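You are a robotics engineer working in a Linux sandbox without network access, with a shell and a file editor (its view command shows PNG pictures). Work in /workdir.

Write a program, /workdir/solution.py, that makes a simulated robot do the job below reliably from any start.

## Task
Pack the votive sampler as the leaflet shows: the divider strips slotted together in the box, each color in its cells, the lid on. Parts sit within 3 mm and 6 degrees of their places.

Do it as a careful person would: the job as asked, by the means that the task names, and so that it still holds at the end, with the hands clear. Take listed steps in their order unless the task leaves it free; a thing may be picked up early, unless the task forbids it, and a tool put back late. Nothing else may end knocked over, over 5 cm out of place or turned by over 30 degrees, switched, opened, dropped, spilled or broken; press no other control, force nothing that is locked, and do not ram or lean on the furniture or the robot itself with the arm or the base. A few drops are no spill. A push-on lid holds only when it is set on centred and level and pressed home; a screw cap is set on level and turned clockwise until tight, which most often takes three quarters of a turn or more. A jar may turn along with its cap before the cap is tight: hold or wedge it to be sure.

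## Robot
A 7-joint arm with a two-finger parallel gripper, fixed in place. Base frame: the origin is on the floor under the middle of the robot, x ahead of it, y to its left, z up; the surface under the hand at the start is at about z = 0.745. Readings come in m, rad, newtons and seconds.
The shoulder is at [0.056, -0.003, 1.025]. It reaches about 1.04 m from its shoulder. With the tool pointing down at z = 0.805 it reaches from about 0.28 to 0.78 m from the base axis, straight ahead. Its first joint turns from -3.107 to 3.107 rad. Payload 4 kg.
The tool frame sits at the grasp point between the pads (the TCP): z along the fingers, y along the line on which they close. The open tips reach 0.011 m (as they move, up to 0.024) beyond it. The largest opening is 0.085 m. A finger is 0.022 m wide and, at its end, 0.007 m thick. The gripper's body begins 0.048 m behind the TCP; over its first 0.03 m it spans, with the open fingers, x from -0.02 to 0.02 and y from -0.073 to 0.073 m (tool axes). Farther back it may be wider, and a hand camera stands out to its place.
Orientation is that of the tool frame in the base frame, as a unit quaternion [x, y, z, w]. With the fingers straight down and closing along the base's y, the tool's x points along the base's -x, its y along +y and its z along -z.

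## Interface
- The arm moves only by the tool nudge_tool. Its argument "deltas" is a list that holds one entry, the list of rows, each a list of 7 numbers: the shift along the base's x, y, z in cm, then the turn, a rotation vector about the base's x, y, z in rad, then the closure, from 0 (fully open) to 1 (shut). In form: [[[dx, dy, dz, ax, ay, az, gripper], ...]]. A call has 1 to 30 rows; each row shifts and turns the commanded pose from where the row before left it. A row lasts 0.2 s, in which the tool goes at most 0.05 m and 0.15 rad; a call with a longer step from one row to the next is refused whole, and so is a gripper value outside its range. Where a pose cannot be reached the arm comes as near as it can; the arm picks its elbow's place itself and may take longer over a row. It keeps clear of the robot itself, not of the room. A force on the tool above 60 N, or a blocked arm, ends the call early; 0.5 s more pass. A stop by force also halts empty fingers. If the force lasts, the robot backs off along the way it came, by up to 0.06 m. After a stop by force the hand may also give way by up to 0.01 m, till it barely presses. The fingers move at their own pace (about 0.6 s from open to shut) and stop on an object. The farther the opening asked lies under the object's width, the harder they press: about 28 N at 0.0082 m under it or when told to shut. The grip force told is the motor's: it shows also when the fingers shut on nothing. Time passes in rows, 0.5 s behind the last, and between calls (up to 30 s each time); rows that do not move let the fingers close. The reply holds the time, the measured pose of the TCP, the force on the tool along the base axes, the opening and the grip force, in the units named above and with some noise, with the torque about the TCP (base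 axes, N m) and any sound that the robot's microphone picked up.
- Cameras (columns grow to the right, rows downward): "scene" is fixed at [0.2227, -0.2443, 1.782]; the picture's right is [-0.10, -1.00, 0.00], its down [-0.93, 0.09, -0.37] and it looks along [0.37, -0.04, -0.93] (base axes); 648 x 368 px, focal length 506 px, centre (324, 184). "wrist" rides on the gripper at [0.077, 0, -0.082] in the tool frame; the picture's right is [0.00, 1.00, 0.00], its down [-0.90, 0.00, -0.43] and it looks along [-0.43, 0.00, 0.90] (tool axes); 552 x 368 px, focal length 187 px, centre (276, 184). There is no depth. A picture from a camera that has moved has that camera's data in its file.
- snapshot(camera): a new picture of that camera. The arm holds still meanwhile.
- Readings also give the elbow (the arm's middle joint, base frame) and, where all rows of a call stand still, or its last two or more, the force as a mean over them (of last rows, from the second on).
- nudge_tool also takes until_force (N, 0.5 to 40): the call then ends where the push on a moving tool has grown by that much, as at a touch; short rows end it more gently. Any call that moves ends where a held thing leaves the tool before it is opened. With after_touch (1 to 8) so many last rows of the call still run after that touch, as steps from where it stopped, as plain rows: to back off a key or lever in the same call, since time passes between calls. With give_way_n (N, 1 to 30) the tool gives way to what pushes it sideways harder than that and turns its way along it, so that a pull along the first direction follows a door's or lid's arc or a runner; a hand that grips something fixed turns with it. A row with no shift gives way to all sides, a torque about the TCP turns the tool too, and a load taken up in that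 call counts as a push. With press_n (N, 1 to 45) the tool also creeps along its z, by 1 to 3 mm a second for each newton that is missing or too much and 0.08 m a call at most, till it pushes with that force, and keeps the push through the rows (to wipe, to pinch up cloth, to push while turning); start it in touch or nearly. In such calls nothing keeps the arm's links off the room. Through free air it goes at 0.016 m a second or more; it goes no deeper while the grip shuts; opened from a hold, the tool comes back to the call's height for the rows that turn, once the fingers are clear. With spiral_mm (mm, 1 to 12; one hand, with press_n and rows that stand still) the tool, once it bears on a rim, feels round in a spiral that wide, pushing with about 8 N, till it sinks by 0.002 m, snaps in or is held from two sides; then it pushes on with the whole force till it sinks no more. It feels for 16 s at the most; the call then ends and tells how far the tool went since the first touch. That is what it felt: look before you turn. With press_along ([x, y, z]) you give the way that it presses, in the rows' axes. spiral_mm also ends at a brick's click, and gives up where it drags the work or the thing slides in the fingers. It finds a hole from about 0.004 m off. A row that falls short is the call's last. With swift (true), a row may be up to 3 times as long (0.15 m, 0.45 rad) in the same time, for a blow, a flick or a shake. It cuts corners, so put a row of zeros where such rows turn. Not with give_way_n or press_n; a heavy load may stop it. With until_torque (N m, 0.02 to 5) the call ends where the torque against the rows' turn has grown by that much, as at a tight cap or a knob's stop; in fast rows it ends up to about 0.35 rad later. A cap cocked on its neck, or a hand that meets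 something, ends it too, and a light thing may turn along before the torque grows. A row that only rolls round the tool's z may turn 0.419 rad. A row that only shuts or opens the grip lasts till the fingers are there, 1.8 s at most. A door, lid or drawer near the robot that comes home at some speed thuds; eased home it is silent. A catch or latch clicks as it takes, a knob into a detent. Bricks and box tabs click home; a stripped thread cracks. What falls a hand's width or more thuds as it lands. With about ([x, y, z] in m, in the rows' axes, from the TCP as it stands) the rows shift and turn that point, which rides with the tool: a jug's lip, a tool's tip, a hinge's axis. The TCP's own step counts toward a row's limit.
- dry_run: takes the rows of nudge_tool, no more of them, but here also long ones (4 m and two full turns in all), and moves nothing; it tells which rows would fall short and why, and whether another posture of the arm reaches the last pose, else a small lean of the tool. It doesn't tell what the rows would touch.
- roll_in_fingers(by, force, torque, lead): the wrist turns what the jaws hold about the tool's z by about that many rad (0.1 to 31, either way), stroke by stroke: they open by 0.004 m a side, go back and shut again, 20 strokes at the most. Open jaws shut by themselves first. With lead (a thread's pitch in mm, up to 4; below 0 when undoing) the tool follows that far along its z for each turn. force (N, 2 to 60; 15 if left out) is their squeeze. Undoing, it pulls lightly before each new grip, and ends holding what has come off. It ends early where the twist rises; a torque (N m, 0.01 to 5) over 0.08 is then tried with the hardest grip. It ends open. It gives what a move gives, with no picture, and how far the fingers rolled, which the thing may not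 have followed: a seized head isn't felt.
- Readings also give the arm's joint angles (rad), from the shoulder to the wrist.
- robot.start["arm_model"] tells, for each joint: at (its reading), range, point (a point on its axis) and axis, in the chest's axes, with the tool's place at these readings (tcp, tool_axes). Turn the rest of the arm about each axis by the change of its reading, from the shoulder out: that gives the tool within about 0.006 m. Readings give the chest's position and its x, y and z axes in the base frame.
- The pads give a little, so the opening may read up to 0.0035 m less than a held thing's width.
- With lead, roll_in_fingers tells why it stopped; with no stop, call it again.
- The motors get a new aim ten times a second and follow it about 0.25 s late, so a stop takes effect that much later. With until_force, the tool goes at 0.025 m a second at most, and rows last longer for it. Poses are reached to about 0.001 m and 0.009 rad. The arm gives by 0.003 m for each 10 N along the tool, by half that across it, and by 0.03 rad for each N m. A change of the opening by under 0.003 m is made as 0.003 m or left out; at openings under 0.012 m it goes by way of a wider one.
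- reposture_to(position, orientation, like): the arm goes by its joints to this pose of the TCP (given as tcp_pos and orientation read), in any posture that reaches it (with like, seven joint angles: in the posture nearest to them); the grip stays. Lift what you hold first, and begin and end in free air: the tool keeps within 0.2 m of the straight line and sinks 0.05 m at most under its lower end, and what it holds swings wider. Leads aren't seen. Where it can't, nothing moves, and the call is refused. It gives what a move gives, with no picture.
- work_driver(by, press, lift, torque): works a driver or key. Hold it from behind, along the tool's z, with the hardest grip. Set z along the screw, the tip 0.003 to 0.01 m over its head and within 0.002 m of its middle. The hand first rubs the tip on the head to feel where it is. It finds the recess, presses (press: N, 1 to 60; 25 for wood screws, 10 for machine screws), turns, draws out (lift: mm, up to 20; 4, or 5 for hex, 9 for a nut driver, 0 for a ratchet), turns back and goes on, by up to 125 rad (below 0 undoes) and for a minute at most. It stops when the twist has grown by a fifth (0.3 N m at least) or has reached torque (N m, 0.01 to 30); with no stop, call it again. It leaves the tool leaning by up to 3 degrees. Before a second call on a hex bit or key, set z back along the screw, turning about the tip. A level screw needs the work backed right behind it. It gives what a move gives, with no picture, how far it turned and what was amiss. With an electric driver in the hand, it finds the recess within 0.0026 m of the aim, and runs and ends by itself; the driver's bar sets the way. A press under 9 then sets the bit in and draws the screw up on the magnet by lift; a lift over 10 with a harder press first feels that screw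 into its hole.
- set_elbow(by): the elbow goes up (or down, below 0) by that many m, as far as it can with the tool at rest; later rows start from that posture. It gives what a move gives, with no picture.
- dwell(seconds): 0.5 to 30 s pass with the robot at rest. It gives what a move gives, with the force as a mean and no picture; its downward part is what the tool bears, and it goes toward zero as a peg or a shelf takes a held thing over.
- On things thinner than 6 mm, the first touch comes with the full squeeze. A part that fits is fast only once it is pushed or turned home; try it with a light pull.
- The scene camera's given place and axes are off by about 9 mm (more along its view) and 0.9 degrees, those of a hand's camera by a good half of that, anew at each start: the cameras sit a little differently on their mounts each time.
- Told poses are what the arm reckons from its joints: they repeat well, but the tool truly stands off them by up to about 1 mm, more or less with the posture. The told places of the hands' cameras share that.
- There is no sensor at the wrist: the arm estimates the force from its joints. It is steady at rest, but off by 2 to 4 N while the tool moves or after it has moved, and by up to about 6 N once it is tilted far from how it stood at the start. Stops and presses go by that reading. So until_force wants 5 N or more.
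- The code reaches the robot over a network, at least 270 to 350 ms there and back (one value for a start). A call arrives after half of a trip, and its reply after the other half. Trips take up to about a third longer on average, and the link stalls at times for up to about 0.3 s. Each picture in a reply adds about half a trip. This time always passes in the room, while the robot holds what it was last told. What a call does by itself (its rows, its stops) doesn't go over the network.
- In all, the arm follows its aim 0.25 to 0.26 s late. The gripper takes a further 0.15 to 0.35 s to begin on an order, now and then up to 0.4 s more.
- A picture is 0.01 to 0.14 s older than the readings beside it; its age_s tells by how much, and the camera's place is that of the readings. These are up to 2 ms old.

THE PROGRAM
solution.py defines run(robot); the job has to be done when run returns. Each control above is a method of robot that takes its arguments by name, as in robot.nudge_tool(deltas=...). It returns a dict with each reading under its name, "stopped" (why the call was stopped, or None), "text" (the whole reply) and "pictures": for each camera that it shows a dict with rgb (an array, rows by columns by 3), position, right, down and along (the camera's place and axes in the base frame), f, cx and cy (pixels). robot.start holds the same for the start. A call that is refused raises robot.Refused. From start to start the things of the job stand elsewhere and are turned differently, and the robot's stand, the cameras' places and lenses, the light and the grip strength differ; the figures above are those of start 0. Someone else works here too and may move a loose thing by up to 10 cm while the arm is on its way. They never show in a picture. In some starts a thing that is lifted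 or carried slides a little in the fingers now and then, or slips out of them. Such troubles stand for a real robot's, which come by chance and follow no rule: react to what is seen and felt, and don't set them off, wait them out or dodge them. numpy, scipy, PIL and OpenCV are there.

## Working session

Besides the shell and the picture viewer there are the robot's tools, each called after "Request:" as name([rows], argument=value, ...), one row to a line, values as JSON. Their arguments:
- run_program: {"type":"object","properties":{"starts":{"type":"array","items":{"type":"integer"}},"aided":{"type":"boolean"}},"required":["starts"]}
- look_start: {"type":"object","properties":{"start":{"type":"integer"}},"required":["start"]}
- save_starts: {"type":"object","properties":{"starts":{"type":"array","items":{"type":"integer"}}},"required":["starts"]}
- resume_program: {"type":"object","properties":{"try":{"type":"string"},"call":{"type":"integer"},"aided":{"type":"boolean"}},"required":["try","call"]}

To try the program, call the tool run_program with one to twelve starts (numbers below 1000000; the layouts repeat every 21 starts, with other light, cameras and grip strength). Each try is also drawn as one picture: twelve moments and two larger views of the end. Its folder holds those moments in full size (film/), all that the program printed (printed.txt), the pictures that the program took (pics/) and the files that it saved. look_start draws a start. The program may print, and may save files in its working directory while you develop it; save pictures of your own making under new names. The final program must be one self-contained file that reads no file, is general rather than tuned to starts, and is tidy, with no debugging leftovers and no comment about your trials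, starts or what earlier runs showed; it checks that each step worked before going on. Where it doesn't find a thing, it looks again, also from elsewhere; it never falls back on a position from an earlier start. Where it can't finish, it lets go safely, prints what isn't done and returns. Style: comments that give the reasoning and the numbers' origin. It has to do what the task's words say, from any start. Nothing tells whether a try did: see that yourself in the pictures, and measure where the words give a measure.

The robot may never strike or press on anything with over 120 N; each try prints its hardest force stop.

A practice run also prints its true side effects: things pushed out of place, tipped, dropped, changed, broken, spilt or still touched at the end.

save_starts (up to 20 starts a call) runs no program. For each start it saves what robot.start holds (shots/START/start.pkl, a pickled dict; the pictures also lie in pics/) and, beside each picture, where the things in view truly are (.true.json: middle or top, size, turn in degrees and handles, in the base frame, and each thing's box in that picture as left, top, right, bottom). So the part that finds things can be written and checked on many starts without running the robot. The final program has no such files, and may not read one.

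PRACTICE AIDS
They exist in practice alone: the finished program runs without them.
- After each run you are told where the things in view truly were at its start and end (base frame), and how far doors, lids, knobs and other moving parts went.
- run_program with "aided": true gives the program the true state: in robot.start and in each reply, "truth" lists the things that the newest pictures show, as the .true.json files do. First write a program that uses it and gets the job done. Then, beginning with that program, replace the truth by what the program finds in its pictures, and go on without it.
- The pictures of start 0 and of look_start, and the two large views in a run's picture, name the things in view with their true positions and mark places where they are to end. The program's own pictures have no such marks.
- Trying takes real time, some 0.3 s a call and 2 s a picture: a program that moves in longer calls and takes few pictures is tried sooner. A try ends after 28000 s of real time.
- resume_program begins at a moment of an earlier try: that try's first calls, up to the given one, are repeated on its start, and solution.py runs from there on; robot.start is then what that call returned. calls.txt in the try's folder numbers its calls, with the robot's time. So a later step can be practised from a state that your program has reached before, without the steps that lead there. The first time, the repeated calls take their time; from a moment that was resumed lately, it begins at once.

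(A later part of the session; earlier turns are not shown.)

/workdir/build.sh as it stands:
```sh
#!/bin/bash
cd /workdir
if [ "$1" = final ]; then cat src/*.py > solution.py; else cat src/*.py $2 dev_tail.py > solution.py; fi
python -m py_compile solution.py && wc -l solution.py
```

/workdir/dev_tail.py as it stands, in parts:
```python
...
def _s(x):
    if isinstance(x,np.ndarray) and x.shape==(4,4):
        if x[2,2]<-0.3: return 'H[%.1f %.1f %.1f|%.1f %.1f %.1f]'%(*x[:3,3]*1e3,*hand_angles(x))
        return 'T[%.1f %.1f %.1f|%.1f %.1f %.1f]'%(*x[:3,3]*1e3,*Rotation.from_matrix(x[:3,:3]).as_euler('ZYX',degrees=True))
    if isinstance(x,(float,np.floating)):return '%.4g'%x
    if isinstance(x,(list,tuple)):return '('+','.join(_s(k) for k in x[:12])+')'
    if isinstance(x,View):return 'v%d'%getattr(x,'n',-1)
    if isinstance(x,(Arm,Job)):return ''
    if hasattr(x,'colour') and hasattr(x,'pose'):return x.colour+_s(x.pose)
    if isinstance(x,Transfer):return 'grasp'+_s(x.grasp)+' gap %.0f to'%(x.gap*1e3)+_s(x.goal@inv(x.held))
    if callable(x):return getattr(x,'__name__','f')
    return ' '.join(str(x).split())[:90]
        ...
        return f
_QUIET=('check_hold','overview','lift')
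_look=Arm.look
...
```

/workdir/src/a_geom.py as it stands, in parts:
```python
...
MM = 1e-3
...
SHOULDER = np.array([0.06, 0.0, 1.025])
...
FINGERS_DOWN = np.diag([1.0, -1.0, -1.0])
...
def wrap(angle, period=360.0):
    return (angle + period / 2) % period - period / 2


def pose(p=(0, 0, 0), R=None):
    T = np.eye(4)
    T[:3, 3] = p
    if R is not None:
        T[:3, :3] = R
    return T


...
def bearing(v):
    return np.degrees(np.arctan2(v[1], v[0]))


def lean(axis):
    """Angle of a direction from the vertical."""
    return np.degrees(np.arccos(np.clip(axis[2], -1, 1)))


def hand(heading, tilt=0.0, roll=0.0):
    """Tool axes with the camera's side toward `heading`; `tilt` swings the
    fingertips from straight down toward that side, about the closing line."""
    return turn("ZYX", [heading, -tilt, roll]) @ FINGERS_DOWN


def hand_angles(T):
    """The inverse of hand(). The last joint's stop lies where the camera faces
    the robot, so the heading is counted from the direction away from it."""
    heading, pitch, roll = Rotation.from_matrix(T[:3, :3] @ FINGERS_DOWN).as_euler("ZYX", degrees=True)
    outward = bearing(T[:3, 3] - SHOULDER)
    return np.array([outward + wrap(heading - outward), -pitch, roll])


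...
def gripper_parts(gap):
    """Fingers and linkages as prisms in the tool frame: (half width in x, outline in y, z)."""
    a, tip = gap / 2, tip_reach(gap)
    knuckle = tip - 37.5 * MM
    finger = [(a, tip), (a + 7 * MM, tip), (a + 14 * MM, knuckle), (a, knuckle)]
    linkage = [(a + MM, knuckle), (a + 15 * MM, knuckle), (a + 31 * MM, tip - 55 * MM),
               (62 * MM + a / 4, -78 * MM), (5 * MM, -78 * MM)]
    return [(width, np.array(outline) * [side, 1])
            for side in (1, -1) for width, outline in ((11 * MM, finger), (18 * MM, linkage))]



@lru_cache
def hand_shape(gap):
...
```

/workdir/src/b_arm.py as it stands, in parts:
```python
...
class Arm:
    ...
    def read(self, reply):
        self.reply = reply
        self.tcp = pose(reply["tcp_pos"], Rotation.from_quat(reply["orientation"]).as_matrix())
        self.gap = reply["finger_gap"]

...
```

```bash
cd /workdir && cat src/d_box.py src/e_strip.py src/f_votive.py src/g_lid.py
```

```text
# --------------------------------------------------------------------- box

SIDES = [(turn("z", 90 * k)[:, 0], turn("z", 90 * k)[:, 1]) for k in range(4)]    # (outward, along)
LEVEL = (20 * MM, 20 * MM, 0, 0, 0, 0.2)     # the freedom of a thing that stands flat


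def spot_box(view):
    """A rough pose of the empty box in an overview: a pale square ringed by dark mat."""
    step = 3 * MM
    grid = floor_grid(view.eye, 0.45, step)
    pale = view.from_above(view.mask("cream", "white") - view.mask("mat"), grid, RIM_Z)
    offsets = floor_grid(np.zeros(2), 0.126, step)
    best = (0.0, None)
    for yaw in range(-45, 45, 3):
        half = np.abs(offsets @ turn("z", yaw)[:2, :2]).max(-1)
        inside, ring = (half < BOX_IN) & (half > BOX_IN - 15 * MM), (half > BOX_OUT) & (half < BOX_OUT + 12 * MM)
        kernel = inside / inside.sum() - ring / ring.sum()
        score = cv2.filter2D(pale, -1, kernel, borderType=cv2.BORDER_CONSTANT) / 2
        at = np.unravel_index(score.argmax(), score.shape)
        if score[at] > best[0]:
            best = (score[at], pose([*grid[at], RIM_Z], turn("z", yaw)))
    return best[1] if best[0] > 0.5 else None


def rim_marks(view, box, reach):
    """The outline of the box's rim against the mat, which has far less red."""
    eye = apply(inv(box), view.eye)
    for out, along in SIDES:
        slope = (BOX_TOP - eye @ out) / eye[2]
        if slope > 0.02:            # else the wall is seen from outside
            # Seen steeply, the chamfer's foot makes the outline, else the flat's edge.
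            steep = slope * RIM_BEVEL < BOX_OUT - BOX_TOP
            edge = BOX_OUT * out - RIM_BEVEL * UP if steep else BOX_TOP * out
            points, normal = straight_edge(view, box, edge - 68 * MM * along, edge + 68 * MM * along, out, 35)
            yield Marks(view, box, points, normal, view.rgb[..., 0] / 80, reach)


def calibrate(views, box):
    """Fit the box's pose and the camera's seat to views from several sides; None if they do not fit."""
    camera = views[0].camera

    def unpack(v):
        return box @ twist(v), camera.mount @ twist(v[7:])

    def errors(v):
        moved, mount = unpack(v)
        return np.concatenate([m.errors(moved, mount) for m in marks]) + v[6]

    for reach in (16, 10, 5, 3, 2, 2):
        marks = [m for view in views for m in rim_marks(view, box, reach)]
        if sum(len(m.points) for m in marks) < 50 * len(views):
            return None
        v = solve(errors, np.zeros(13), [0.02, 0.02, 0.01, 0, 0, 0.1, 0.2] + [0.005] * 3 + [0.01] * 3, 0.15 * reach)
        share = np.mean(np.abs(errors(v)) < 0.7)
        box, camera.mount = unpack(v)
    for view in views:
        view.cache.clear()
    return box if share > 0.7 else None


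# ------------------------------------------------------------------ strips

# A strip's frame lies in the middle of its upper edge, with x along it.
STRIP = np.array([(x, y, z) for x in (-STRIP_HALF, STRIP_HALF)
                  for y in (-STRIP_THICK / 2, STRIP_THICK / 2) for z in (0, -STRIP_HIGH)])
# The corners are bevelled. The hand's camera, over the +x end, sees the full length
# there, and at the other end the shorter upper edge.
STRIP_ENDS = {1: 72.7 * MM, -1: 71 * MM}


def strip_marks(view, strip, reach):
    """A strip's outline against the mat."""
    yield Marks(view, strip, *silhouette(view, strip, STRIP), 1 - view.mask("mat"), reach)


def strip_colour(view, strip):
    line = view.project(apply(strip, np.linspace([-60 * MM, 0, 0], [60 * MM, 0, 0], 40)))
    red, _, blue = np.median(sample(view.rgb, line[view.sees(line)]), axis=0)
    return "brown" if red > 1.2 * blue else "white"


def find_strips(view, box):
    """The strips that stand on the mat, as (colour, pose).

    A strip's upper edge is a line of its length with mat beyond both of its
    ends and along the side that faces away from the camera."""
    step, z = 2 * MM, box[2, 3] + BOARD + STRIP_HIGH
    grid = floor_grid(box[:2, 3], 0.36, step)
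    mat, other = (view.from_above(image, grid, z) for image in (view.mask("mat"), view.clear - view.mask("mat")))
    offsets = floor_grid(np.zeros(2), STRIP_HALF + 12 * MM, step)
    best, yaws = np.zeros_like(mat), np.zeros_like(mat)

    def mean(image, along, across):
        local = offsets @ axes
        region = (local[..., 0] > along[0]) & (local[..., 0] < along[1]) & (np.abs(local[..., 1] - across) < 1.6 * MM)
        return cv2.filter2D(image, -1, np.float32(region / region.sum()), borderType=cv2.BORDER_CONSTANT)

    length, beyond = np.array([-1, 1]) * STRIP_HALF, STRIP_HALF + np.array([4, 11]) * MM
    for yaw in bearing(box[:3, 0]) + np.arange(-90, 90, 3):
        axes = turn("z", yaw)[:2, :2]
        far_side = np.where((grid - view.eye[:2]) @ axes[:, 1] > 0, mean(mat, length, 6 * MM), mean(mat, length, -6 * MM))
        score = mean(other, length, 0) * far_side * mean(mat, beyond, 0) * mean(mat, -beyond[::-1], 0)
        yaws[score > best] = yaw
        best = np.maximum(best, score)
    best[np.abs((grid - box[:2, 3]) @ box[:2, :2]).max(-1) < BOX_OUT + 15 * MM] = 0
    found = []
    while best.max() > 0.45:
        at = np.unravel_index(best.argmax(), best.shape)
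        rough = pose([*grid[at], z], turn("z", yaws[at]))
        strip, share = fit([view], rough, strip_marks, LEVEL, (4, 2, 2))
        if share > 0.55:
            found.append((strip_colour(view, strip), strip))
        local = np.abs((grid - grid[at]) @ rough[:2, :2])
        best[(local[..., 0] < STRIP_HALF) & (local[..., 1] < 20 * MM)] = 0
    return found


def strip_end(view, strip, side, reach):
    """How far along its x the strip's end on `side` (+1 or -1) lies off the
    model's, seen from within the strip's plane; None if there is no such end."""
    step = 0.25 * MM
    along = STRIP_ENDS[side] + np.arange(-reach - 3 * MM, reach + 3 * MM, step)
    across = np.arange(-22, 23) * step
    points = np.stack(np.meshgrid(side * along, across, [0.0], indexing="ij"), -1)[:, :, 0]
    image = cv2.blur(sample(view.rgb, view.project(apply(strip, points))), (5, 5))
    # The colour must change on the strip's line, and a ridge must end there; an edge
    # of the background runs across the flanks as well. The fingers' play is 1.5 mm.
    line, flanks = image[:, 16:29], (image[:, 3:16], image[:, 29:42])
    ridge = np.minimum(*(np.linalg.norm(line - flank, axis=2) for flank in flanks))
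    change = np.linalg.norm(line[16:] - line[:-16], axis=2)
    score = np.minimum(change, ridge[:-16] - ridge[16:])
    row, column = np.unravel_index(score.argmax(), score.shape)
    if score[row, column] < 12:
        return None
    slope = np.linalg.norm(line[10:-6, column] - line[6:-10, column], axis=1) * (np.abs(np.arange(len(score)) - row) <= 7)
    weight = np.clip(slope - 0.7 * slope.max(), 0, None)
    return side * (weight @ along[8:-8] / weight.sum() - STRIP_ENDS[side])


# ----------------------------------------------------------------- votives

# A votive's frame lies in the middle of its wax, with z toward the wick. Its foot has a 2 mm bevel.
HALF_HIGH = VOTIVE_HIGH / 2
RING = np.array([turn("z", angle)[:, 0] for angle in range(0, 360, 10)])
VOTIVE = np.vstack([R_FOOT * RING + (2 * MM - HALF_HIGH) * UP, R_TOP * RING + HALF_HIGH * UP])
R_MIDDLE = (R_FOOT + R_TOP) / 2


class Votive:
    def __init__(self, colour, T, hidden_below=0.0):
        self.colour, self.pose = colour, T
        self.hidden_below = hidden_below        # in a cell, only what stands over the rim shows

    @property
    def middle(self):
        return self.pose[:3, 3]

    @property
    def lying(self):
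        return lean(self.pose[:3, 2]) > 45

    def marks(self, view, T, reach):
        points, normal = silhouette(view, T, VOTIVE)
        shows = apply(T, points)[:, 2] > self.hidden_below
        yield Marks(view, T, points[shows], normal[shows], view.mask(self.colour), reach)

    def outline(self, view):
        """Its picture, as a mask."""
        image = np.zeros(view.raw.shape[:2], np.uint8)
        corners = view.project(apply(self.pose, VOTIVE)).clip(-999, 1999)
        return cv2.fillConvexPoly(image, cv2.convexHull(corners.round().astype(np.int32)), 1)

    def in_sight(self, view):
        """The share of it that is neither behind the gripper nor outside the picture."""
        return view.sees(view.project(apply(self.pose, VOTIVE))).mean()

    def is_gone(self, view):
        """Whether the view shows its place without it."""
        inside = self.outline(view) * view.clear
        return self.in_sight(view) > 0.7 and (inside * view.mask(self.colour)).sum() < 0.25 * inside.sum()

    def distance_field(self):
        wax = cylinder(self.pose, R_TOP, -HALF_HIGH, HALF_HIGH)
        wick = cylinder(self.pose, MM, 0, HALF_HIGH + WICK)
        return lambda points: np.minimum(wax(points), wick(points))

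    def shows_wick(self, view):
        """Whether the end that faces the camera has the wick: a pale streak on plain wax."""
        end = np.sign(apply(inv(self.pose), view.eye)[2]) * HALF_HIGH * UP
        face = np.array([end + r * RING for r in np.arange(0, 11 * MM, MM / 2)])
        rgb = sample(view.rgb, view.project(apply(self.pose, face)))
        wax = np.median(rgb, axis=(0, 1))
        return np.linalg.norm(rgb - wax, axis=2).max() / (np.linalg.norm(wax) + 60)


def fit_votive(views, colour, middle, rests):
    """The votive that explains the views best, and how well. `middle` is a point on the
    first view's ray to it; `rests` lists how it may rest there: (height, lying, hidden below)."""
    view, best = views[0], (None, -1.0)
    size = view.f * R_MIDDLE / np.linalg.norm(middle - view.eye)        # its radius in pixels
    # One view cannot tell a lean from a shift, nor the height well.
    rise, tip = (10 * MM, 0.2) if len(views) > 1 else (0, 0)
    for z, lying, hidden_below in rests:
        start = view.on_level(view.project(middle), z + (R_MIDDLE if lying else HALF_HIGH))
        for R in [turn("ZY", [yaw, 90]) for yaw in range(0, 360, 45)] if lying else [np.eye(3)]:
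            votive = Votive(colour, pose(start, R), hidden_below)
            give = (20 * MM, 20 * MM, rise, tip, tip, 0.5 * lying)
            votive.pose, share = fit(views, votive.pose, votive.marks, give, (0.6 * size, 0.3 * size + 1, 3, 2))
            # Standing is the likelier, where both would fit.
            share -= 0.05 * votive.lying
            if share > best[1]:
                best = (votive, share)
        if best[1] > 0.88:
            break
    return best


def find_votives(view, rests_at, known=()):
    """The votives in a view besides the known ones: blobs of their colours and width."""
    found = []
    for colour in LEAFLET[0]:
        mask = cv2.medianBlur(np.uint8(view.mask(colour)), 3)
        for votive in known:
            mask[cv2.dilate(votive.outline(view), np.ones((5, 5), np.uint8)) * (votive.colour == colour) > 0] = 0
        for _ in range(8):
            depth = cv2.distanceTransform(mask, cv2.DIST_L2, 5)
            if depth.max() < 4:
                break
            # The middle of the ridge that runs through the deepest pixel.
            _, ridges = cv2.connectedComponents(np.uint8(depth > 0.8 * depth.max()))
            uv = np.argwhere(ridges == ridges.flat[depth.argmax()]).mean(0)[::-1]
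            middle = view.on_level(uv, RIM_Z + BOARD + HALF_HIGH)
            radius = depth.max() / view.f * apply(inv(view.pose), middle)[2]
            cv2.circle(mask, uv.round().astype(int), int(1.3 * depth.max()) + 1, 0, -1)
            if radius > 0.5 * R_MIDDLE and np.linalg.norm(middle - view.eye) < 0.55:
                votive, share = fit_votive([view], colour, middle, rests_at(middle))
                if share > 0.5 and all(np.linalg.norm(votive.middle - v.middle) > 1.5 * R_FOOT for v in (*known, *found)):
                    found.append(votive)
                    mask[cv2.dilate(votive.outline(view), np.ones((3, 3), np.uint8)) > 0] = 0
    return found


# --------------------------------------------------------------------- lid

# The lid's frame lies in the middle of its top, under the knob.
LID = np.array([(x, y, z) for x in (-LID_HALF, LID_HALF) for y in (-LID_HALF, LID_HALF) for z in (0, -LID_HIGH)])
LOOSE = (20 * MM, 20 * MM, 10 * MM, 0.1, 0.1, 0.2)      # the freedom of a thing that may lean


def lid_marks(view, lid, reach):
    """The lid's outline and the edges of its ribbon cross."""
    yield Marks(view, lid, *silhouette(view, lid, LID), view.mask("lid", "ribbon"), reach)
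    for out, along in SIDES:
        for side in (along, -along):
            edge = straight_edge(view, lid, RIBBON_HALF * side + 25 * MM * out, RIBBON_HALF * side + 76 * MM * out, side, 12)
            yield Marks(view, lid, *edge, view.mask("ribbon"), reach)


def find_lid(view, site):
    """The lid's pose, from its ribbon cross; None if the view does not show it."""
    step, z = 3 * MM, site.board_z + LID_HIGH
    grid = floor_grid(view.eye, 0.39, step)
    ribbon = view.from_above(view.mask("ribbon"), grid, z)
    offsets = floor_grid(np.zeros(2), 0.09, step)
    best = (0.0, None)
    for yaw in range(-45, 45, 5):
        local = np.sort(np.abs(offsets @ turn("z", yaw)[:2, :2]), -1)
        arms = (local[..., 1] > 20 * MM) & (local[..., 1] < LID_HALF)
        cross, between = arms & (local[..., 0] < RIBBON_HALF), arms & (local[..., 0] > 2 * RIBBON_HALF)
        score = cv2.filter2D(ribbon, -1, cross / cross.sum() - between / between.sum(), borderType=cv2.BORDER_CONSTANT)
        at = np.unravel_index(score.argmax(), score.shape)
        if score[at] > best[0]:
            best = (score[at], pose([*grid[at], z], turn("z", yaw)))
    if best[0] < 0.3 or not site.holds(best[1][:3, 3]):
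        return None
    lid, share = fit([view], best[1], lid_marks, LOOSE, (10, 6, 3, 2, 2))
    return lid if share > 0.6 else None
```

```bash
cd /workdir && cat src/h_site.py src/i_scene.py src/j_plan.py; cat sh.py devlib.py
```

```text
# ------------------------------------------------------------ the workplace

def cuboid(T, half):
    """The distance field of a cuboid, negative inside."""
    to_local = inv(T)

    def distance(points):
        q = np.abs(apply(to_local, points)) - half
        return np.linalg.norm(np.maximum(q, 0), axis=-1) + np.minimum(q.max(-1), 0)
    return distance


def cylinder(T, radius, low, high):
    """The distance field of a cylinder on the z axis of T."""
    to_local = inv(T)

    def distance(points):
        local = apply(to_local, points)
        q = np.stack([np.hypot(local[..., 0], local[..., 1]) - radius,
                      np.maximum(low - local[..., 2], local[..., 2] - high)], -1)
        return np.linalg.norm(np.maximum(q, 0), axis=-1) + np.minimum(q.max(-1), 0)
    return distance


class Site:
    """What stays put: the table, the packing board with its mat, and the leaflet,
    cartons and walls behind and beside it."""

    def __init__(self, views, box):
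        self.board_z, self.table_z = box[2, 3] + BOARD, box[2, 3] + TABLE
        # The board is the rectangle round the mat, seen in whichever views show it.
        grid = floor_grid(box[:2, 3], 0.55, 2 * MM)
        mat = np.uint8(sum(view.from_above(view.mask("mat"), grid, self.board_z) for view in views) > 0.9)
        mat = cv2.morphologyEx(mat, cv2.MORPH_OPEN, np.ones((7, 7), np.uint8))
        _, parts, stats, _ = cv2.connectedComponentsWithStats(cv2.dilate(mat, np.ones((9, 9), np.uint8)))
        local = (grid[(parts == 1 + stats[1:, 4].argmax()) & (mat > 0)] - box[:2, 3]) @ box[:2, :2]
        low, high = np.percentile(local, [0.2, 99.8], axis=0)
        self.half = (high - low) / 2
        self.frame = box @ pose([*(low + high) / 2, BOARD])
        back = self.half[0]
        # The leaflet, 0.42 m wide, stands 13 mm behind the board and leans back by 30 degrees.
        leaflet = self.frame @ pose([back + 13 * MM, 0, TABLE - BOARD], turn("y", 30))
        self.fixed = [
            cuboid(self.frame @ pose([0, 0, -0.5 + TABLE - BOARD]), [2, 2, 0.5]),
            cuboid(self.frame @ pose([0, 0, -0.1]), [*self.half, 0.1]),
            cuboid(leaflet @ pose([0.1, 0, 0]), [0.1, 0.22, 0.32]),
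            # The cartons begin 0.11 m behind the board, the wall 0.15 m to its right.
            cuboid(self.frame @ pose([back + 0.61, 0, 0]), [0.5, 2, 2]),
            cuboid(self.frame @ pose([0, -self.half[1] - 0.65, 0]), [2, 0.5, 2])]

    def inset(self, point):
        """How far inside the board's outline a point lies."""
        return (self.half - np.abs(apply(inv(self.frame), point)[:2])).min()

    def ground(self, point):
        return self.board_z if self.inset(point) > 0 else self.table_z

    def holds(self, point):
        """Whether a thing may lie there: in front of the leaflet, the cartons and the wall."""
        return self.inset(point) > -0.3 and min(distance(point) for distance in self.fixed[2:]) > 10 * MM


class Scene:
    """Where everything is believed to be."""

    def __init__(self, views, box):
        self.site, self.box = Site(views, box), box
        self.strips = []            # (colour, pose) of those outside the box
        self.rack = []              # distance fields of the blocks in which they stood
        self.votives = []           # those not packed yet
        self.packed = {}            # by cell, which is (row from the back, column from the left)
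        self.lid = None

    def in_box(self, point, margin=0.0):
        return np.abs(apply(inv(self.box), point)[:2]).max() < BOX_OUT + margin

    def cell_pose(self, cell):
        return self.box @ pose([(1 - cell[0]) * PITCH, (1 - cell[1]) * PITCH, FLOOR + HALF_HIGH])

    def rests_at(self, point):
        """How a votive may rest near a point: (height, lying, hidden below)."""
        rim, rests = self.box[2, 3], []
        if self.in_box(point, 10 * MM):
            top = rim + FLOOR + STRIP_HIGH
            rests += [(rim + FLOOR, False, rim), (top, False, 0), (top, True, 0)]
        if self.site.holds(point) and not self.in_box(point):
            rests += [(self.site.ground(point), lying, 0) for lying in (False, True)]
        return rests

    def notice(self, view):
        """Bring the loose votives up to date with a view."""
        self.votives = [votive for votive in self.votives if not votive.is_gone(view)]
        for new in find_votives(view, self.rests_at, list(self.packed.values())):
            others = [old for old in self.votives if np.linalg.norm(old.middle - new.middle) > 30 * MM]
            well_seen = new.in_sight(view) > 0.9 and np.linalg.norm(new.middle - view.eye) < 0.38
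            if well_seen or len(others) == len(self.votives):
                self.votives = others + [new]

    def obstacles(self, without=None):
        fields = self.site.fixed + self.rack + [cuboid(self.box @ pose([0, 0, BOARD / 2]), [LID_HALF, LID_HALF, -BOARD / 2])]
        fields += [votive.distance_field() for votive in (*self.votives, *self.packed.values()) if votive is not without]
        fields += [cuboid(T @ pose([0, 0, -STRIP_HIGH / 2]), [STRIP_HALF, STRIP_THICK / 2, STRIP_HIGH / 2])
                   for _, T in self.strips if T is not without]
        if self.lid is not None and self.lid is not without:
            fields += [cuboid(self.lid @ pose([0, 0, -LID_HIGH / 2]), [LID_HALF, LID_HALF, LID_HIGH / 2]),
                       cylinder(self.lid, KNOB_R, 0, KNOB_HIGH)]
        return fields

    def free_spots(self, without):
        """Places on the mat where a votive can be put down, the handiest first."""
        obstacles = self.obstacles(without)[2:]
        spots = floor_grid(self.box[:2, 3], 0.36, 0.03).reshape(-1, 2)
        spots = np.column_stack([spots, np.full(len(spots), self.site.board_z)])
        room = np.min([distance(spots + 5 * MM * UP) for distance in obstacles], axis=0)
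        # The arm is at its freest about 0.52 m from the shoulder.
        cost = (np.abs(np.linalg.norm((spots - SHOULDER)[:, :2], axis=1) - 0.52) - np.minimum(room, 0.08)
                + 0.3 * np.linalg.norm(spots - without.middle, axis=1))
        return [spots[k] for k in np.argsort(cost) if room[k] > 42 * MM and self.site.inset(spots[k]) > 40 * MM][:25]


def clearance(T, shape, obstacles):
    """The least distance between a shape of balls at the pose T and the obstacles."""
    points = apply(T, shape[:, :3])
    return min((distance(points) - shape[:, 3]).min() for distance in obstacles)


def awkwardness(T):
    """Degrees by which the hand is turned from straight down with the camera outward."""
    heading, tilt, roll = hand_angles(T)
    return 0.15 * abs(heading - bearing(T[:3, 3] - SHOULDER)) + abs(tilt) + 3 * abs(roll)


# ------------------------------------------------------- planning the grips

# A grip on a votive is (tilt of the hand from its axis, depth of the lowest fingertip
# corner under its top). A packed votive stands 17 mm over the rim, where the fingers must
# stay: the shallow grip lets it down the last 3 mm between the opening pads.
INTO_CELL = [(tilt, 19 * MM) for tilt in (0, 7, -7, 14, 21, 28)]
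TO_STAND = [(tilt, 30 * MM) for tilt in (0, 15, -15, 30, 40)] + [(tilt, 33 * MM) for tilt in (60, -35, 65, -30, -42, 52)]
TO_LAY = [(side * tilt, 33 * MM) for tilt in (90, 105, 75, 120, 130) for side in (1, -1)]
OUT_OF_CELL = [(tilt, 14 * MM) for tilt in (0, 7, -7)]
HOLD_GAP, RELEASE_GAP, REACH_GAPS = 2 * R_TOP, 49 * MM, (60 * MM, 52 * MM)
HOVER = 35 * MM * UP


def grip_pose(tilt, depth, axes=np.eye(3)):
    """The tool's pose for such a grip, with the tips 6 mm past the axis; in the votive's frame."""
    R = hand(0, tilt)
    on_axis = HALF_HIGH - depth - 6 * MM * R[2, 2] + 11 * MM * abs(R[2, 0])
    return pose(on_axis * UP + (6 * MM - tip_reach(HOLD_GAP)) * R[:, 2], R)


def spun(T, angles=range(0, 360, 15)):
    """A votive's pose turned about its own axis, counting from where its y lies level."""
    axis = T[:3, 2]
    across = unit(np.cross(UP, axis)) if lean(axis) % 175 > 5 else unit(np.cross(axis, [1, 0, 0]))
    level = pose(T[:3, 3], np.column_stack([np.cross(across, axis), across, axis]))
    return [level @ pose(R=turn("z", angle)) for angle in angles]


def tool_fits(T, gaps, obstacles, margin):
    """Whether the hand can come down to this pose, with the fingers at these openings."""
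    _, tilt, roll = hand_angles(T)
    return (-43 < tilt < 67 and abs(roll) < 20 and reachable(T) and reachable(shifted(T, HOVER), 5 * MM)
            and all(clearance(T, hand_shape(gap), obstacles) > margin for gap in gaps))


class Transfer:
    """A way to take a votive to a goal: the grasp, the opening for it, and the votive's pose in the hand."""

    def __init__(self, grasp, gap, held, goal):
        self.grasp, self.gap, self.held, self.goal = grasp, gap, held, goal


def plan_transfer(T, grips, goals, obstacles, wanted=lambda goal: True):
    """The first grip with which the hand fits both at the votive's pose T and at one of the goals."""
    inside = 1.2 * MM           # the cells leave the fingers 3 mm at best
    for grip in (grip_pose(*g) for g in grips):
        grasps = sorted((frame @ grip for frame in spun(T)), key=awkwardness)
        found = next(((grasp, gap) for gap, margin in zip(REACH_GAPS, (4 * MM, inside)) for grasp in grasps
                      if tool_fits(grasp, (gap, HOLD_GAP), obstacles, margin)), None)
        if found:
            for choices in goals:
                for goal in sorted(choices, key=lambda goal: awkwardness(goal @ grip)):
                    if tool_fits(goal @ grip, (HOLD_GAP, RELEASE_GAP), obstacles, inside) and wanted(goal):
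                        return Transfer(*found, inv(grip), goal)
    return None


def plan_into_cell(scene, votive, cell):
    """Straight into the cell, with the fingers on a diagonal: that is where the neighbours leave room."""
    goal = shifted(scene.cell_pose(cell), 3.2 * MM * UP)
    choices = [goal @ pose(R=turn("z", corner + off)) for corner in (45, -45, 135, -135) for off in (0, 6, -6)]
    grips = OUT_OF_CELL if votive.hidden_below else INTO_CELL
    return plan_transfer(votive.pose, grips, [choices], scene.obstacles(votive))


def plan_aside(scene, votive):
    """Onto a free spot: standing if the hand can turn it that far, else lying so that it then can."""
    obstacles, spots = scene.obstacles(votive), scene.free_spots(votive)
    standing = [spun(pose(spot + HALF_HIGH * UP)) for spot in spots]
    lying = [[T for yaw in range(0, 360, 30) for T in spun(pose(spot + R_MIDDLE * UP, turn("ZY", [yaw, 90])), (0, 180))]
             for spot in spots]
    return (plan_transfer(votive.pose, OUT_OF_CELL if votive.hidden_below else TO_STAND, standing, obstacles)
            or plan_transfer(votive.pose, TO_LAY, lying, obstacles,
                             lambda goal: all(plan_transfer(pose(goal[:3, 3], turn("z", off) @ goal[:3, :3]),
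                                                            TO_STAND[5:], standing[:4], obstacles) for off in (-10, 10))))

from devlib import *
cam,V=loadrun('runs/'+sys.argv[1])
ids=[int(x) for x in sys.argv[2].split(',')]
z=float(sys.argv[3]) if len(sys.argv)>3 else 1
box=[int(x) for x in sys.argv[4].split(',')] if len(sys.argv)>4 else [0,0,552,368]
ims=[]
for i in ids:
    im=cv2.resize(np.clip(V[i].raw*cam.gains*1.25,0,255).astype(np.uint8)[box[1]:box[3],box[0]:box[2]],None,fx=z,fy=z,interpolation=cv2.INTER_CUBIC)
    cv2.putText(im,'%d %s'%(i,V[i].tag),(3,14),0,.5,(255,255,0));ims.append(im)
save('pics/a.png',ims,max(1,min(len(ims),1700//ims[0].shape[1])))
import pickle,glob,sys,time
exec(''.join(open(f).read() for f in sorted(glob.glob('/workdir/src/*.py'))))
np.set_printoptions(precision=4,suppress=True,linewidth=200)
def load(path):
    L=pickle.load(open(path,'rb'));cam=Camera();V=[]
    for c in L:
        if 'rgb' not in c: continue
        if isinstance(c['rgb'],bytes): c['rgb']=cv2.imdecode(np.frombuffer(c['rgb'],np.uint8),1)
        v=View(c,c['tcp'],c['gap'],cam);v.tag=c['tag'];v.truth=c.get('truth');v.info=c;V.append(v)
    return cam,V
def calibrated(s):
    cam,V=load(f'runs/005_start{s}/log.pkl')
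    balance(cam,V[:1]);b=spot_box(V[0]);B=[v for v in V if v.tag=='box']
    b=calibrate(B+V[:3],b)
    for v in V:v.cache.clear()
    return cam,V,b
def save(name,ims,cols):
    H=max(i.shape[0] for i in ims);W=max(i.shape[1] for i in ims)
    ims=[cv2.copyMakeBorder(np.clip(i,0,255).astype(np.uint8),0,H-i.shape[0],0,W-i.shape[1],0) for i in ims]
    while len(ims)%cols: ims.append(np.zeros_like(ims[0]))
    cv2.imwrite(name,np.vstack([np.hstack(ims[i:i+cols]) for i in range(0,len(ims),cols)])[:,:,::-1])
def draw(view,T,marks,zoom=3,crop=None,im=None):
    if im is None: im=cv2.resize(np.clip(view.rgb*1.3,0,255).astype(np.uint8),None,fx=zoom,fy=zoom,interpolation=cv2.INTER_CUBIC)
    P=[]
    for m in marks:
        e=m.errors(T)
        for p,q,k in zip(m.found,view.project(apply(T,m.points)),e):
            cv2.circle(im,tuple(((p+.5)*zoom*16).astype(int)),16,(255,255,0) if abs(k)<1 else (255,0,0),-1,shift=4);P.append(q)
            cv2.circle(im,tuple(((q+.5)*zoom*16).astype(int)),8,(0,0,255),-1,shift=4)
    if crop:
        c=(np.mean(P,0) if P else view.project(T[:3,3]))*zoom
        im=cv2.getRectSubPix(im,(crop,crop),tuple(np.round(c)))
    return im
def loadrun(path):
    cam,V=load(glob.glob(path+'*/log.pkl')[0] if not path.endswith('pkl') else path)
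    cam.mount=V[-1].info['mount'];cam.gains=V[-1].info['gains']
    return cam,V
def tr(v,name): return [t for t in v.truth if name in t['name']]
```

```bash
cd /workdir && python - <<'E'
import re
p='src/a_geom.py';s=open(p).read()
s=s.replace('''    heading, pitch, roll = Rotation.from_matrix(T[:3, :3] @ FINGERS_DOWN).as_euler("ZYX", degrees=True)
    outward = bearing(T[:3, 3] - SHOULDER)
    return np.array([outward + wrap(heading - outward), -pitch, roll])''','''    R = T[:3, :3] @ FINGERS_DOWN
    outward = bearing(T[:3, 3] - SHOULDER)
    return np.array([outward + wrap(bearing(R[:, 0]) - outward), 90 - lean(R[:, 0]), bearing(R[2, :0:-1])])''')
s=s.replace("outline in ((11 * MM, finger), (18 * MM, linkage))]\n\n\n\n","outline in ((11 * MM, finger), (18 * MM, linkage))]\n\n\n")
open(p,'w').write(s)
E
python - <<'E'
import sys;sys.path.insert(0,'/workdir')
from devlib import *
print(hand_angles(pose([.5,0,1],hand(30,20,-7))),hand_angles(pose([.5,0,1],hand(-100,-40,15))))
E
./build.sh dev
```

```text
[30. 20. -7.] [-100.  -40.   15.]
1421 solution.py
```

Request:
run_program(starts=[0], aided=true)

```text
start 0: the program ran to its end; ended at 405 s after 242 calls; force stops 0; side effects: votive pink is still touched; picture: runs/007_start0/film.png
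truly, at the start (base frame, m): brown divider strip middle [0.615, -0.378, 0.768], turned 0.0 degrees; white divider strip middle [0.615, -0.411, 0.768], turned 0.0 degrees; brown divider strip middle [0.615, -0.444, 0.768], turned 0.0 degrees; white divider strip middle [0.615, -0.477, 0.768], turned 0.0 degrees; pink votive middle [0.51, -0.077, 0.779], turned -88.0 degrees; pink votive middle [0.682, -0.128, 0.779], turned -72.0 degrees; pink votive middle [0.614, 0.081, 0.779], turned 1.0 degrees; green votive middle [0.535, 0.073, 0.779], turned -88.0 degrees; green votive middle [0.735, -0.289, 0.779], turned 79.0 degrees; green votive middle [0.708, 0.069, 0.779], turned 71.0 degrees; purple votive middle [0.423, -0.211, 0.77], turned 29.0 degrees; purple votive middle [0.583, -0.096, 0.779], turned 1.0 degrees; purple votive middle [0.644, -0.043, 0.779], turned -166.0 degrees; window lid middle [0.555, -0.608, 0.794], turned 69.0 degrees; sampler box middle [0.58, -0.26, 0.771], turned -90.0 degrees; sampler packing board middle [0.625, -0.26, 0.754], turned -90.0 degrees
truly, at the end (base frame, m): brown divider strip middle [0.604, -0.26, 0.772], turned 91.0 degrees; white divider strip middle [0.579, -0.235, 0.772], turned 1.0 degrees; brown divider strip middle [0.554, -0.26, 0.772], turned 91.0 degrees; white divider strip middle [0.58, -0.285, 0.772], turned 0.0 degrees; pink votive middle [0.51, -0.077, 0.779], turned -88.0 degrees; pink votive middle [0.628, -0.209, 0.841], turned -101.0 degrees; pink votive middle [0.614, 0.081, 0.779], turned 1.0 degrees; green votive middle [0.535, 0.073, 0.779], turned -88.0 degrees; green votive middle [0.735, -0.289, 0.779], turned 79.0 degrees; green votive middle [0.708, 0.069, 0.779], turned 71.0 degrees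; purple votive middle [0.423, -0.211, 0.77], turned 29.0 degrees; purple votive middle [0.583, -0.096, 0.779], turned 1.0 degrees; purple votive middle [0.644, -0.043, 0.779], turned -166.0 degrees; window lid middle [0.555, -0.608, 0.794], turned 69.0 degrees; sampler box middle [0.579, -0.26, 0.771], turned -90.0 degrees; sampler packing board middle [0.625, -0.26, 0.754], turned -90.0 degrees
retry: the votive was moved
retry: the box was moved
retry: the box was moved
retry: the box was moved
```

```bash
cd /workdir && grep -n -v -E '^\s*(move|#[0-9]+ nudge|> travel|> lower|> release|> take )' runs/007_start0/dev.log | cut -c1-200 | sed -n '1,400p' | awk 'NR>20' | head -220
```

```text
46:      < find_lid v2 <<run_path>.Site object at 0x7f5d5099e270> = None
47:      < find_strips v2 T[579.0 -260.1 786.0|0.0 0.0 0.0] = ()
48:  > place_strip  brown T[25.0 0.0 -2.0|90.0 0.0 0.0]
49:    > take_strip  T[614.5 -377.9 780.0|-0.1 0.0 0.0]
50:      > look_at  [ 0.6145 -0.3779 0.78 ] ((-0.02,0,0.17),(-0.06,0,0.17))
59:        #28 look v9 look_at
60:      < look_at = v9
61:      < fit (v9) T[614.5 -377.9 780.0|-0.1 0.0 0.0] strip_marks = (T[614.3 -378.1 780.0|0.0 0.0 0.0],0.7049)
72:    < take_strip = H[0.3 0.0 1.8|0.0 3.2 0.0]
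80:    #37 look v10 place_strip
81:    > track_box  v10
82:      < fit (v10) T[579.0 -260.1 786.0|0.0 0.0 0.0] rim_marks = (T[579.6 -260.1 786.0|0.3 0.0 0.0],0.6897)
83:    < track_box = True
84:    < strip_end v10 T[604.5 -242.1 838.6|89.9 0.0 -0.1] 1 = -0.0001456
92:    < lower = 0.0055
98:    #44 look v11 place_strip
99:    > track_box  v11
100:      < fit (v11) T[579.6 -260.1 786.0|0.3 0.0 0.0] rim_marks = (T[579.7 -260.0 786.0|0.2 0.0 0.0],0.9304)
101:    < track_box = True
102:    < strip_end v11 T[604.7 -260.0 784.0|90.2 0.0 0.0] 1 = 0.0006945
103:    < strip_end v11 T[604.7 -260.0 784.0|90.2 0.0 0.0] -1 = 0.000193
104:    > note  (0.0006945,0.000193)
105:  > place_strip  brown T[-25.0 0.0 -2.0|90.0 0.0 0.0]
106:    > take_strip  T[614.5 -444.3 780.0|0.1 0.0 0.0]
107:      > look_at  [ 0.6145 -0.4443 0.78 ] ((-0.02,0,0.17),(-0.06,0,0.17))
116:        #49 look v12 look_at
117:      < look_at = v12
118:      < fit (v12) T[614.5 -444.3 780.0|0.1 0.0 0.0] strip_marks = (T[614.8 -443.9 780.0|0.0 0.0 0.0],0.6774)
131:    < take_strip = H[0.1 -0.0 1.6|-360.0 2.9 0.0]
141:    #60 look v13 place_strip
142:    > track_box  v13
143:      < fit (v13) T[579.7 -260.0 786.0|0.2 0.0 0.0] rim_marks = (T[579.1 -260.0 786.0|0.3 0.0 0.0],1)
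144:    < track_box = True
145:    < strip_end v13 T[554.8 -242.8 839.5|90.1 -0.1 -0.2] 1 = -0.0001983
153:    < lower = 0.004099
159:    #67 look v14 place_strip
160:    > track_box  v14
161:      < fit (v14) T[579.1 -260.0 786.0|0.3 0.0 0.0] rim_marks = (T[578.4 -259.8 786.0|0.4 0.0 0.0],0.952)
162:    < track_box = True
163:    < strip_end v14 T[553.4 -259.9 784.0|90.4 0.0 0.0] 1 = 0.0005522
164:    < strip_end v14 T[553.4 -259.9 784.0|90.4 0.0 0.0] -1 = -0.0004921
165:    > note  (0.0005522,-0.0004921)
166:  > place_strip  white T[0.0 25.0 -2.0|0.0 0.0 0.0]
167:    > take_strip  T[613.7 -410.4 780.0|-0.1 0.0 0.0]
168:      > look_at  [ 0.6137 -0.4104 0.78 ] ((-0.02,0,0.17),(-0.06,0,0.17))
177:        #72 look v15 look_at
178:      < look_at = v15
179:      < fit (v15) T[613.7 -410.4 780.0|-0.1 0.0 0.0] strip_marks = (T[612.6 -410.9 780.0|0.0 0.0 0.0],0.6967)
192:    < take_strip = H[-0.4 -0.0 2.2|-360.0 3.4 0.0]
202:    #83 look v16 place_strip
203:    > track_box  v16
204:      < fit (v16) T[578.4 -259.8 786.0|0.4 0.0 0.0] rim_marks = (T[578.4 -259.7 786.0|0.7 0.0 0.0],0.9649)
205:    < track_box = True
206:    < strip_end v16 T[597.2 -234.6 839.6|0.1 -0.0 0.2] 1 = 0.001579
212:    < lower = 0.003701
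218:    #89 look v17 place_strip
219:    > track_box  v17
220:      < fit (v17) T[578.4 -259.7 786.0|0.7 0.0 0.0] rim_marks = (T[578.3 -259.6 786.0|0.5 0.0 0.0],0.8)
221:    < track_box = True
222:    < strip_end v17 T[578.1 -234.6 784.0|0.5 0.0 0.0] 1 = -0.00174
223:    < strip_end v17 T[578.1 -234.6 784.0|0.5 0.0 0.0] -1 = -0.001209
224:    > note  (-0.00174,-0.001209)
225:  > place_strip  white T[0.0 -25.0 -2.0|0.0 0.0 0.0]
226:    > take_strip  T[613.7 -476.4 780.0|0.1 0.0 0.0]
227:      > look_at  [ 0.6137 -0.4764 0.78 ] ((-0.02,0,0.17),(-0.06,0,0.17))
236:        #94 look v18 look_at
237:      < look_at = v18
238:      < fit (v18) T[613.7 -476.4 780.0|0.1 0.0 0.0] strip_marks = (T[612.9 -476.8 780.0|0.0 0.0 0.0],0.6992)
249:    < take_strip = H[0.4 -0.0 1.6|-360.0 6.3 0.0]
255:    #102 look v19 place_strip
256:    > track_box  v19
257:      < fit (v19) T[578.3 -259.6 786.0|0.5 0.0 0.0] rim_marks = (T[578.3 -259.8 786.0|0.3 0.0 0.0],1)
258:    < track_box = True
259:    < strip_end v19 T[596.1 -284.4 839.3|0.3 -0.1 -0.1] 1 = 0.0008744
267:    < lower = 0.007098
268:    #106 look v20 place_strip
269:    < strip_end v20 T[578.5 -284.8 784.0|0.3 0.0 0.0] -1 = -0.0009322
275:    #110 look v21 place_strip
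276:    > track_box  v21
277:      < fit (v21) T[578.3 -259.8 786.0|0.3 0.0 0.0] rim_marks = (T[578.5 -260.2 786.0|0.5 0.0 0.0],0.7984)
278:    < track_box = True
279:    < strip_end v21 T[578.7 -285.2 784.0|0.5 0.0 0.0] 1 = -0.001358
280:    < strip_end v21 T[578.7 -285.2 784.0|0.5 0.0 0.0] -1 = -0.0009881
281:    > note  (-0.001358,-0.0009881)
282:  > fill  (0,0)
283:    > inspect  pinkT[681.0 -128.4 775.7|0.0 0.0 0.0]
284:      > look_at  [ 0.681 -0.1284 0.7757] ([-0.0196 0.004 0.17 ],[-0.0588 0.0121 0.17 ],[ 0.0294 -0.0061 0.17 ],[-0.0979 0.0202 0.17 ],[-0.1371 0.0283 0.17 ])
289:        #113 look v22 look_at
290:      < look_at = v22
291:      > look_at  [ 0.681 -0.1283 0.7757] ([-0.0172 0.0648 0.16 ],[-0.0415 -0.0527 0.16 ],[-0.0662 0.075 0.16 ],[-0.0905 -0.0426 0.16 ],[0.0317 0.0547 0.16 ],[ 0.0074 -0.0628 0.16 ],[-0.1152 0.0851
300:        #118 look v23 look_at
301:      < look_at = v23
302:      < fit_votive (v22,v23) pink [ 0.681 -0.1283 0.7757] = (pinkT[681.4 -128.7 775.2|0.0 -0.8 -1.1],1)
303:      > note  0.1394
304:    < inspect = pinkT[681.4 -128.7 775.2|0.0 -0.8 -1.1]
305:    > accept  pinkT[681.4 -128.7 775.2|0.0 -0.8 -1.1]
306:    < accept = False
307:    > carry  pinkT[681.4 -128.7 775.2|0.0 -0.8 -1.1] graspH[681.0 -128.2 801.6|-15.0 1.1 -0.9] gap 60 toH[628.0 -209.7 809.2|-38.5 0.0 0.0] (0,0)
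316:      #123 look v24 carry
317:      < fit (v24) T[681.4 -128.7 775.2|0.0 -0.8 -1.1] marks = (T[681.4 -128.7 775.2|0.0 -0.8 -1.1],0)
318:      ! carry Retry('the votive was moved')
319:    ! fill Retry('the votive was moved')
320:  > recover  False
325:    > survey  False
331:      #129 look v25 overview
332:      > track_box  v25
333:        < fit (v25) T[578.5 -260.2 786.0|0.5 0.0 0.0] rim_marks = (T[578.4 -259.9 786.0|0.4 0.0 0.0],1)
334:      < track_box = True
335:      > take_in  v25 False
336:        < find_lid v25 <<run_path>.Site object at 0x7f5d5099e270> = T[554.6 -607.0 814.5|-20.4 -0.1 -1.5]
339:      #131 look v26 overview
340:      > take_in  v26 False
341:        < find_lid v26 <<run_path>.Site object at 0x7f5d5099e270> = T[554.1 -607.8 811.7|-20.7 -0.4 0.7]
344:      #133 look v27 overview
345:      > take_in  v27 False
346:        < find_lid v27 <<run_path>.Site object at 0x7f5d5099e270> = None
347:  > fill  (0,0)
348:    > inspect  pinkT[719.6 -202.5 775.7|0.0 0.0 0.0]
349:      > look_at  [ 0.7196 -0.2025 0.7757] ([-0.0191 0.0059 0.17 ],[-0.0574 0.0176 0.17 ],[ 0.0287 -0.0088 0.17 ],[-0.0956 0.0293 0.17 ],[-0.1338 0.0411 0.17 ])
354:        #136 look v28 look_at
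355:      < look_at = v28
356:      > look_at  [ 0.72 -0.2026 0.7757] ([-0.0111 0.0662 0.16 ],[-0.0463 -0.0486 0.16 ],[-0.0589 0.0808 0.16 ],[-0.0941 -0.0339 0.16 ],[0.0367 0.0515 0.16 ],[ 0.0015 -0.0632 0.16 ],[-0.1067 0.0955
365:        #141 look v29 look_at
366:      < look_at = v29
367:      < fit_votive (v28,v29) pink [ 0.72 -0.2026 0.7757] = (pinkT[720.3 -202.9 775.3|0.0 -0.6 -0.8],1)
368:      > note  0.1514
369:    < inspect = pinkT[720.3 -202.9 775.3|0.0 -0.6 -0.8]
370:    > accept  pinkT[720.3 -202.9 775.3|0.0 -0.6 -0.8]
371:    < accept = False
372:    > carry  pinkT[720.3 -202.9 775.3|0.0 -0.6 -0.8] graspH[720.0 -202.5 801.7|-15.0 0.8 -0.6] gap 60 toH[628.1 -209.5 809.2|-38.6 0.0 0.0] (0,0)
377:      #144 look v30 carry
378:      < fit (v30) T[720.3 -202.9 775.3|0.0 -0.6 -0.8] marks = (T[719.4 -202.3 775.3|0.0 -0.6 -0.8],1)
390:      #150 look v31 carry
391:      > track_box  v31
392:        < fit (v31) T[578.4 -259.9 786.0|0.4 0.0 0.0] rim_marks = (T[583.2 -260.4 786.0|0.7 0.0 0.0],0.4938)
393:        < spot_box v31 = None
394:      < track_box = False
395:      ! carry Retry('the box was moved')
396:    ! fill Retry('the box was moved')
397:  > recover  True
408:    < lower = 0.002
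413:    > survey  True
419:      #160 look v32 overview
420:      > track_box  v32
421:        < fit (v32) T[578.4 -259.9 786.0|0.4 0.0 0.0] rim_marks = (T[578.6 -259.5 786.0|0.5 0.0 0.0],1)
422:      < track_box = True
423:      > take_in  v32 False
424:        < find_lid v32 <<run_path>.Site object at 0x7f5d5099e270> = T[554.9 -606.7 814.6|-20.4 -0.1 -1.4]
427:      #162 look v33 overview
428:      > take_in  v33 False
429:        < find_lid v33 <<run_path>.Site object at 0x7f5d5099e270> = T[554.3 -608.2 812.0|-20.7 -0.3 0.8]
432:      #164 look v34 overview
433:      > take_in  v34 False
434:        < find_lid v34 <<run_path>.Site object at 0x7f5d5099e270> = None
437:      #166 look v35 overview
438:      > take_in  v35 False
439:        < find_lid v35 <<run_path>.Site object at 0x7f5d5099e270> = None
442:      #168 look v36 overview
443:      > take_in  v36 False
444:        < find_lid v36 <<run_path>.Site object at 0x7f5d5099e270> = None
447:      #170 look v37 overview
448:      > take_in  v37 False
449:        < find_lid v37 <<run_path>.Site object at 0x7f5d5099e270> = T[554.0 -607.5 813.5|-20.6 0.2 0.0]
452:      #172 look v38 overview
453:      > take_in  v38 False
454:        < find_lid v38 <<run_path>.Site object at 0x7f5d5099e270> = T[555.0 -608.2 811.3|-20.7 0.3 0.2]
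457:      #174 look v39 overview
458:      > take_in  v39 False
459:        < find_lid v39 <<run_path>.Site object at 0x7f5d5099e270> = T[553.8 -608.7 813.2|-20.8 0.1 0.8]
460:  > fill  (0,0)
461:    > inspect  pinkT[719.2 -202.4 775.7|0.0 0.0 0.0]
462:      > look_at  [ 0.7192 -0.2024 0.7757] ([-0.0191 0.0059 0.17 ],[-0.0574 0.0176 0.17 ],[ 0.0287 -0.0088 0.17 ],[-0.0956 0.0294 0.17 ],[-0.1338 0.0411 0.17 ])
471:        #179 look v40 look_at
472:      < look_at = v40
473:      > look_at  [ 0.7195 -0.2022 0.7757] ([-0.0111 0.0662 0.16 ],[-0.0463 -0.0485 0.16 ],[-0.0589 0.0808 0.16 ],[-0.0941 -0.0339 0.16 ],[0.0367 0.0515 0.16 ],[ 0.0015 -0.0632 0.16 ],[-0.1067 0.09
482:        #184 look v41 look_at
483:      < look_at = v41
484:      < fit_votive (v40,v41) pink [ 0.7195 -0.2022 0.7757] = (pinkT[719.8 -202.7 775.6|0.0 -0.7 -1.3],1)
485:      > note  0.1598
486:    < inspect = pinkT[719.8 -202.7 775.6|0.0 -0.7 -1.3]
487:    > accept  pinkT[719.8 -202.7 775.6|0.0 -0.7 -1.3]
488:    < accept = False
489:    > carry  pinkT[719.8 -202.7 775.6|0.0 -0.7 -1.3] graspH[719.4 -202.1 801.9|-15.0 1.0 -1.1] gap 60 toH[628.2 -209.1 809.2|-38.5 0.0 0.0] (0,0)
498:      #189 look v42 carry
499:      < fit (v42) T[719.8 -202.7 775.6|0.0 -0.7 -1.3] marks = (T[719.2 -202.4 775.6|0.0 -0.7 -1.3],1)
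515:      #197 look v43 carry
516:      > track_box  v43
517:        < fit (v43) T[578.6 -259.5 786.0|0.5 0.0 0.0] rim_marks = (T[583.6 -260.3 786.0|0.6 0.0 0.0],0.4691)
518:        < spot_box v43 = None
519:      < track_box = False
520:      ! carry Retry('the box was moved')
521:    ! fill Retry('the box was moved')
522:  > recover  True
535:    < lower = 0.0005
540:    > survey  True
546:      #208 look v44 overview
547:      > track_box  v44
548:        < fit (v44) T[578.6 -259.5 786.0|0.5 0.0 0.0] rim_marks = (T[578.5 -259.9 786.0|0.5 0.0 0.0],1)
549:      < track_box = True
550:      > take_in  v44 False
551:        < find_lid v44 <<run_path>.Site object at 0x7f5d5099e270> = T[554.8 -607.1 814.6|-20.5 -0.1 -1.5]
554:      #210 look v45 overview
555:      > take_in  v45 False
556:        < find_lid v45 <<run_path>.Site object at 0x7f5d5099e270> = T[554.1 -608.2 811.9|-20.7 -0.4 0.7]
559:      #212 look v46 overview
560:      > take_in  v46 False
561:        < find_lid v46 <<run_path>.Site object at 0x7f5d5099e270> = None
564:      #214 look v47 overview
565:      > take_in  v47 False
566:        < find_lid v47 <<run_path>.Site object at 0x7f5d5099e270> = None
569:      #216 look v48 overview
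570:      > take_in  v48 False
571:        < find_lid v48 <<run_path>.Site object at 0x7f5d5099e270> = None
574:      #218 look v49 overview
575:      > take_in  v49 False
576:        < find_lid v49 <<run_path>.Site object at 0x7f5d5099e270> = T[553.7 -607.6 813.2|-20.7 0.2 -0.0]
579:      #220 look v50 overview
580:      > take_in  v50 False
581:        < find_lid v50 <<run_path>.Site object at 0x7f5d5099e270> = T[555.0 -608.1 811.3|-20.7 0.3 0.2]
584:      #222 look v51 overview
```

```bash
cd /workdir && python - <<'E'
s=open('dev_tail.py').read()
s=s.replace("_QUIET=('check_hold','overview','lift')","_QUIET=('check_hold','overview','lift','track_box','take_in','look_at','travel','release','accept')")
s=s.replace("    if callable(x):return","    if isinstance(x,Site):return ''\n    if callable(x):return")
open('dev_tail.py','w').write(s)
E
cat > lg.sh <<'E'
#!/bin/bash
# compact log: lg.sh RUN [from] [to]
grep -n -v -E '^\s*(move|#[0-9]+ nudge)' /workdir/runs/$1*/dev.log | sed -E 's/: +/: /' | awk -F: -v a=${2:-0} -v b=${3:-99999} '$1>=a && $1<=b' | cut -c1-170
E
chmod +x lg.sh; python sh.py 007_start0 22,30,31,21 1.5
```

```text
(no output)
```

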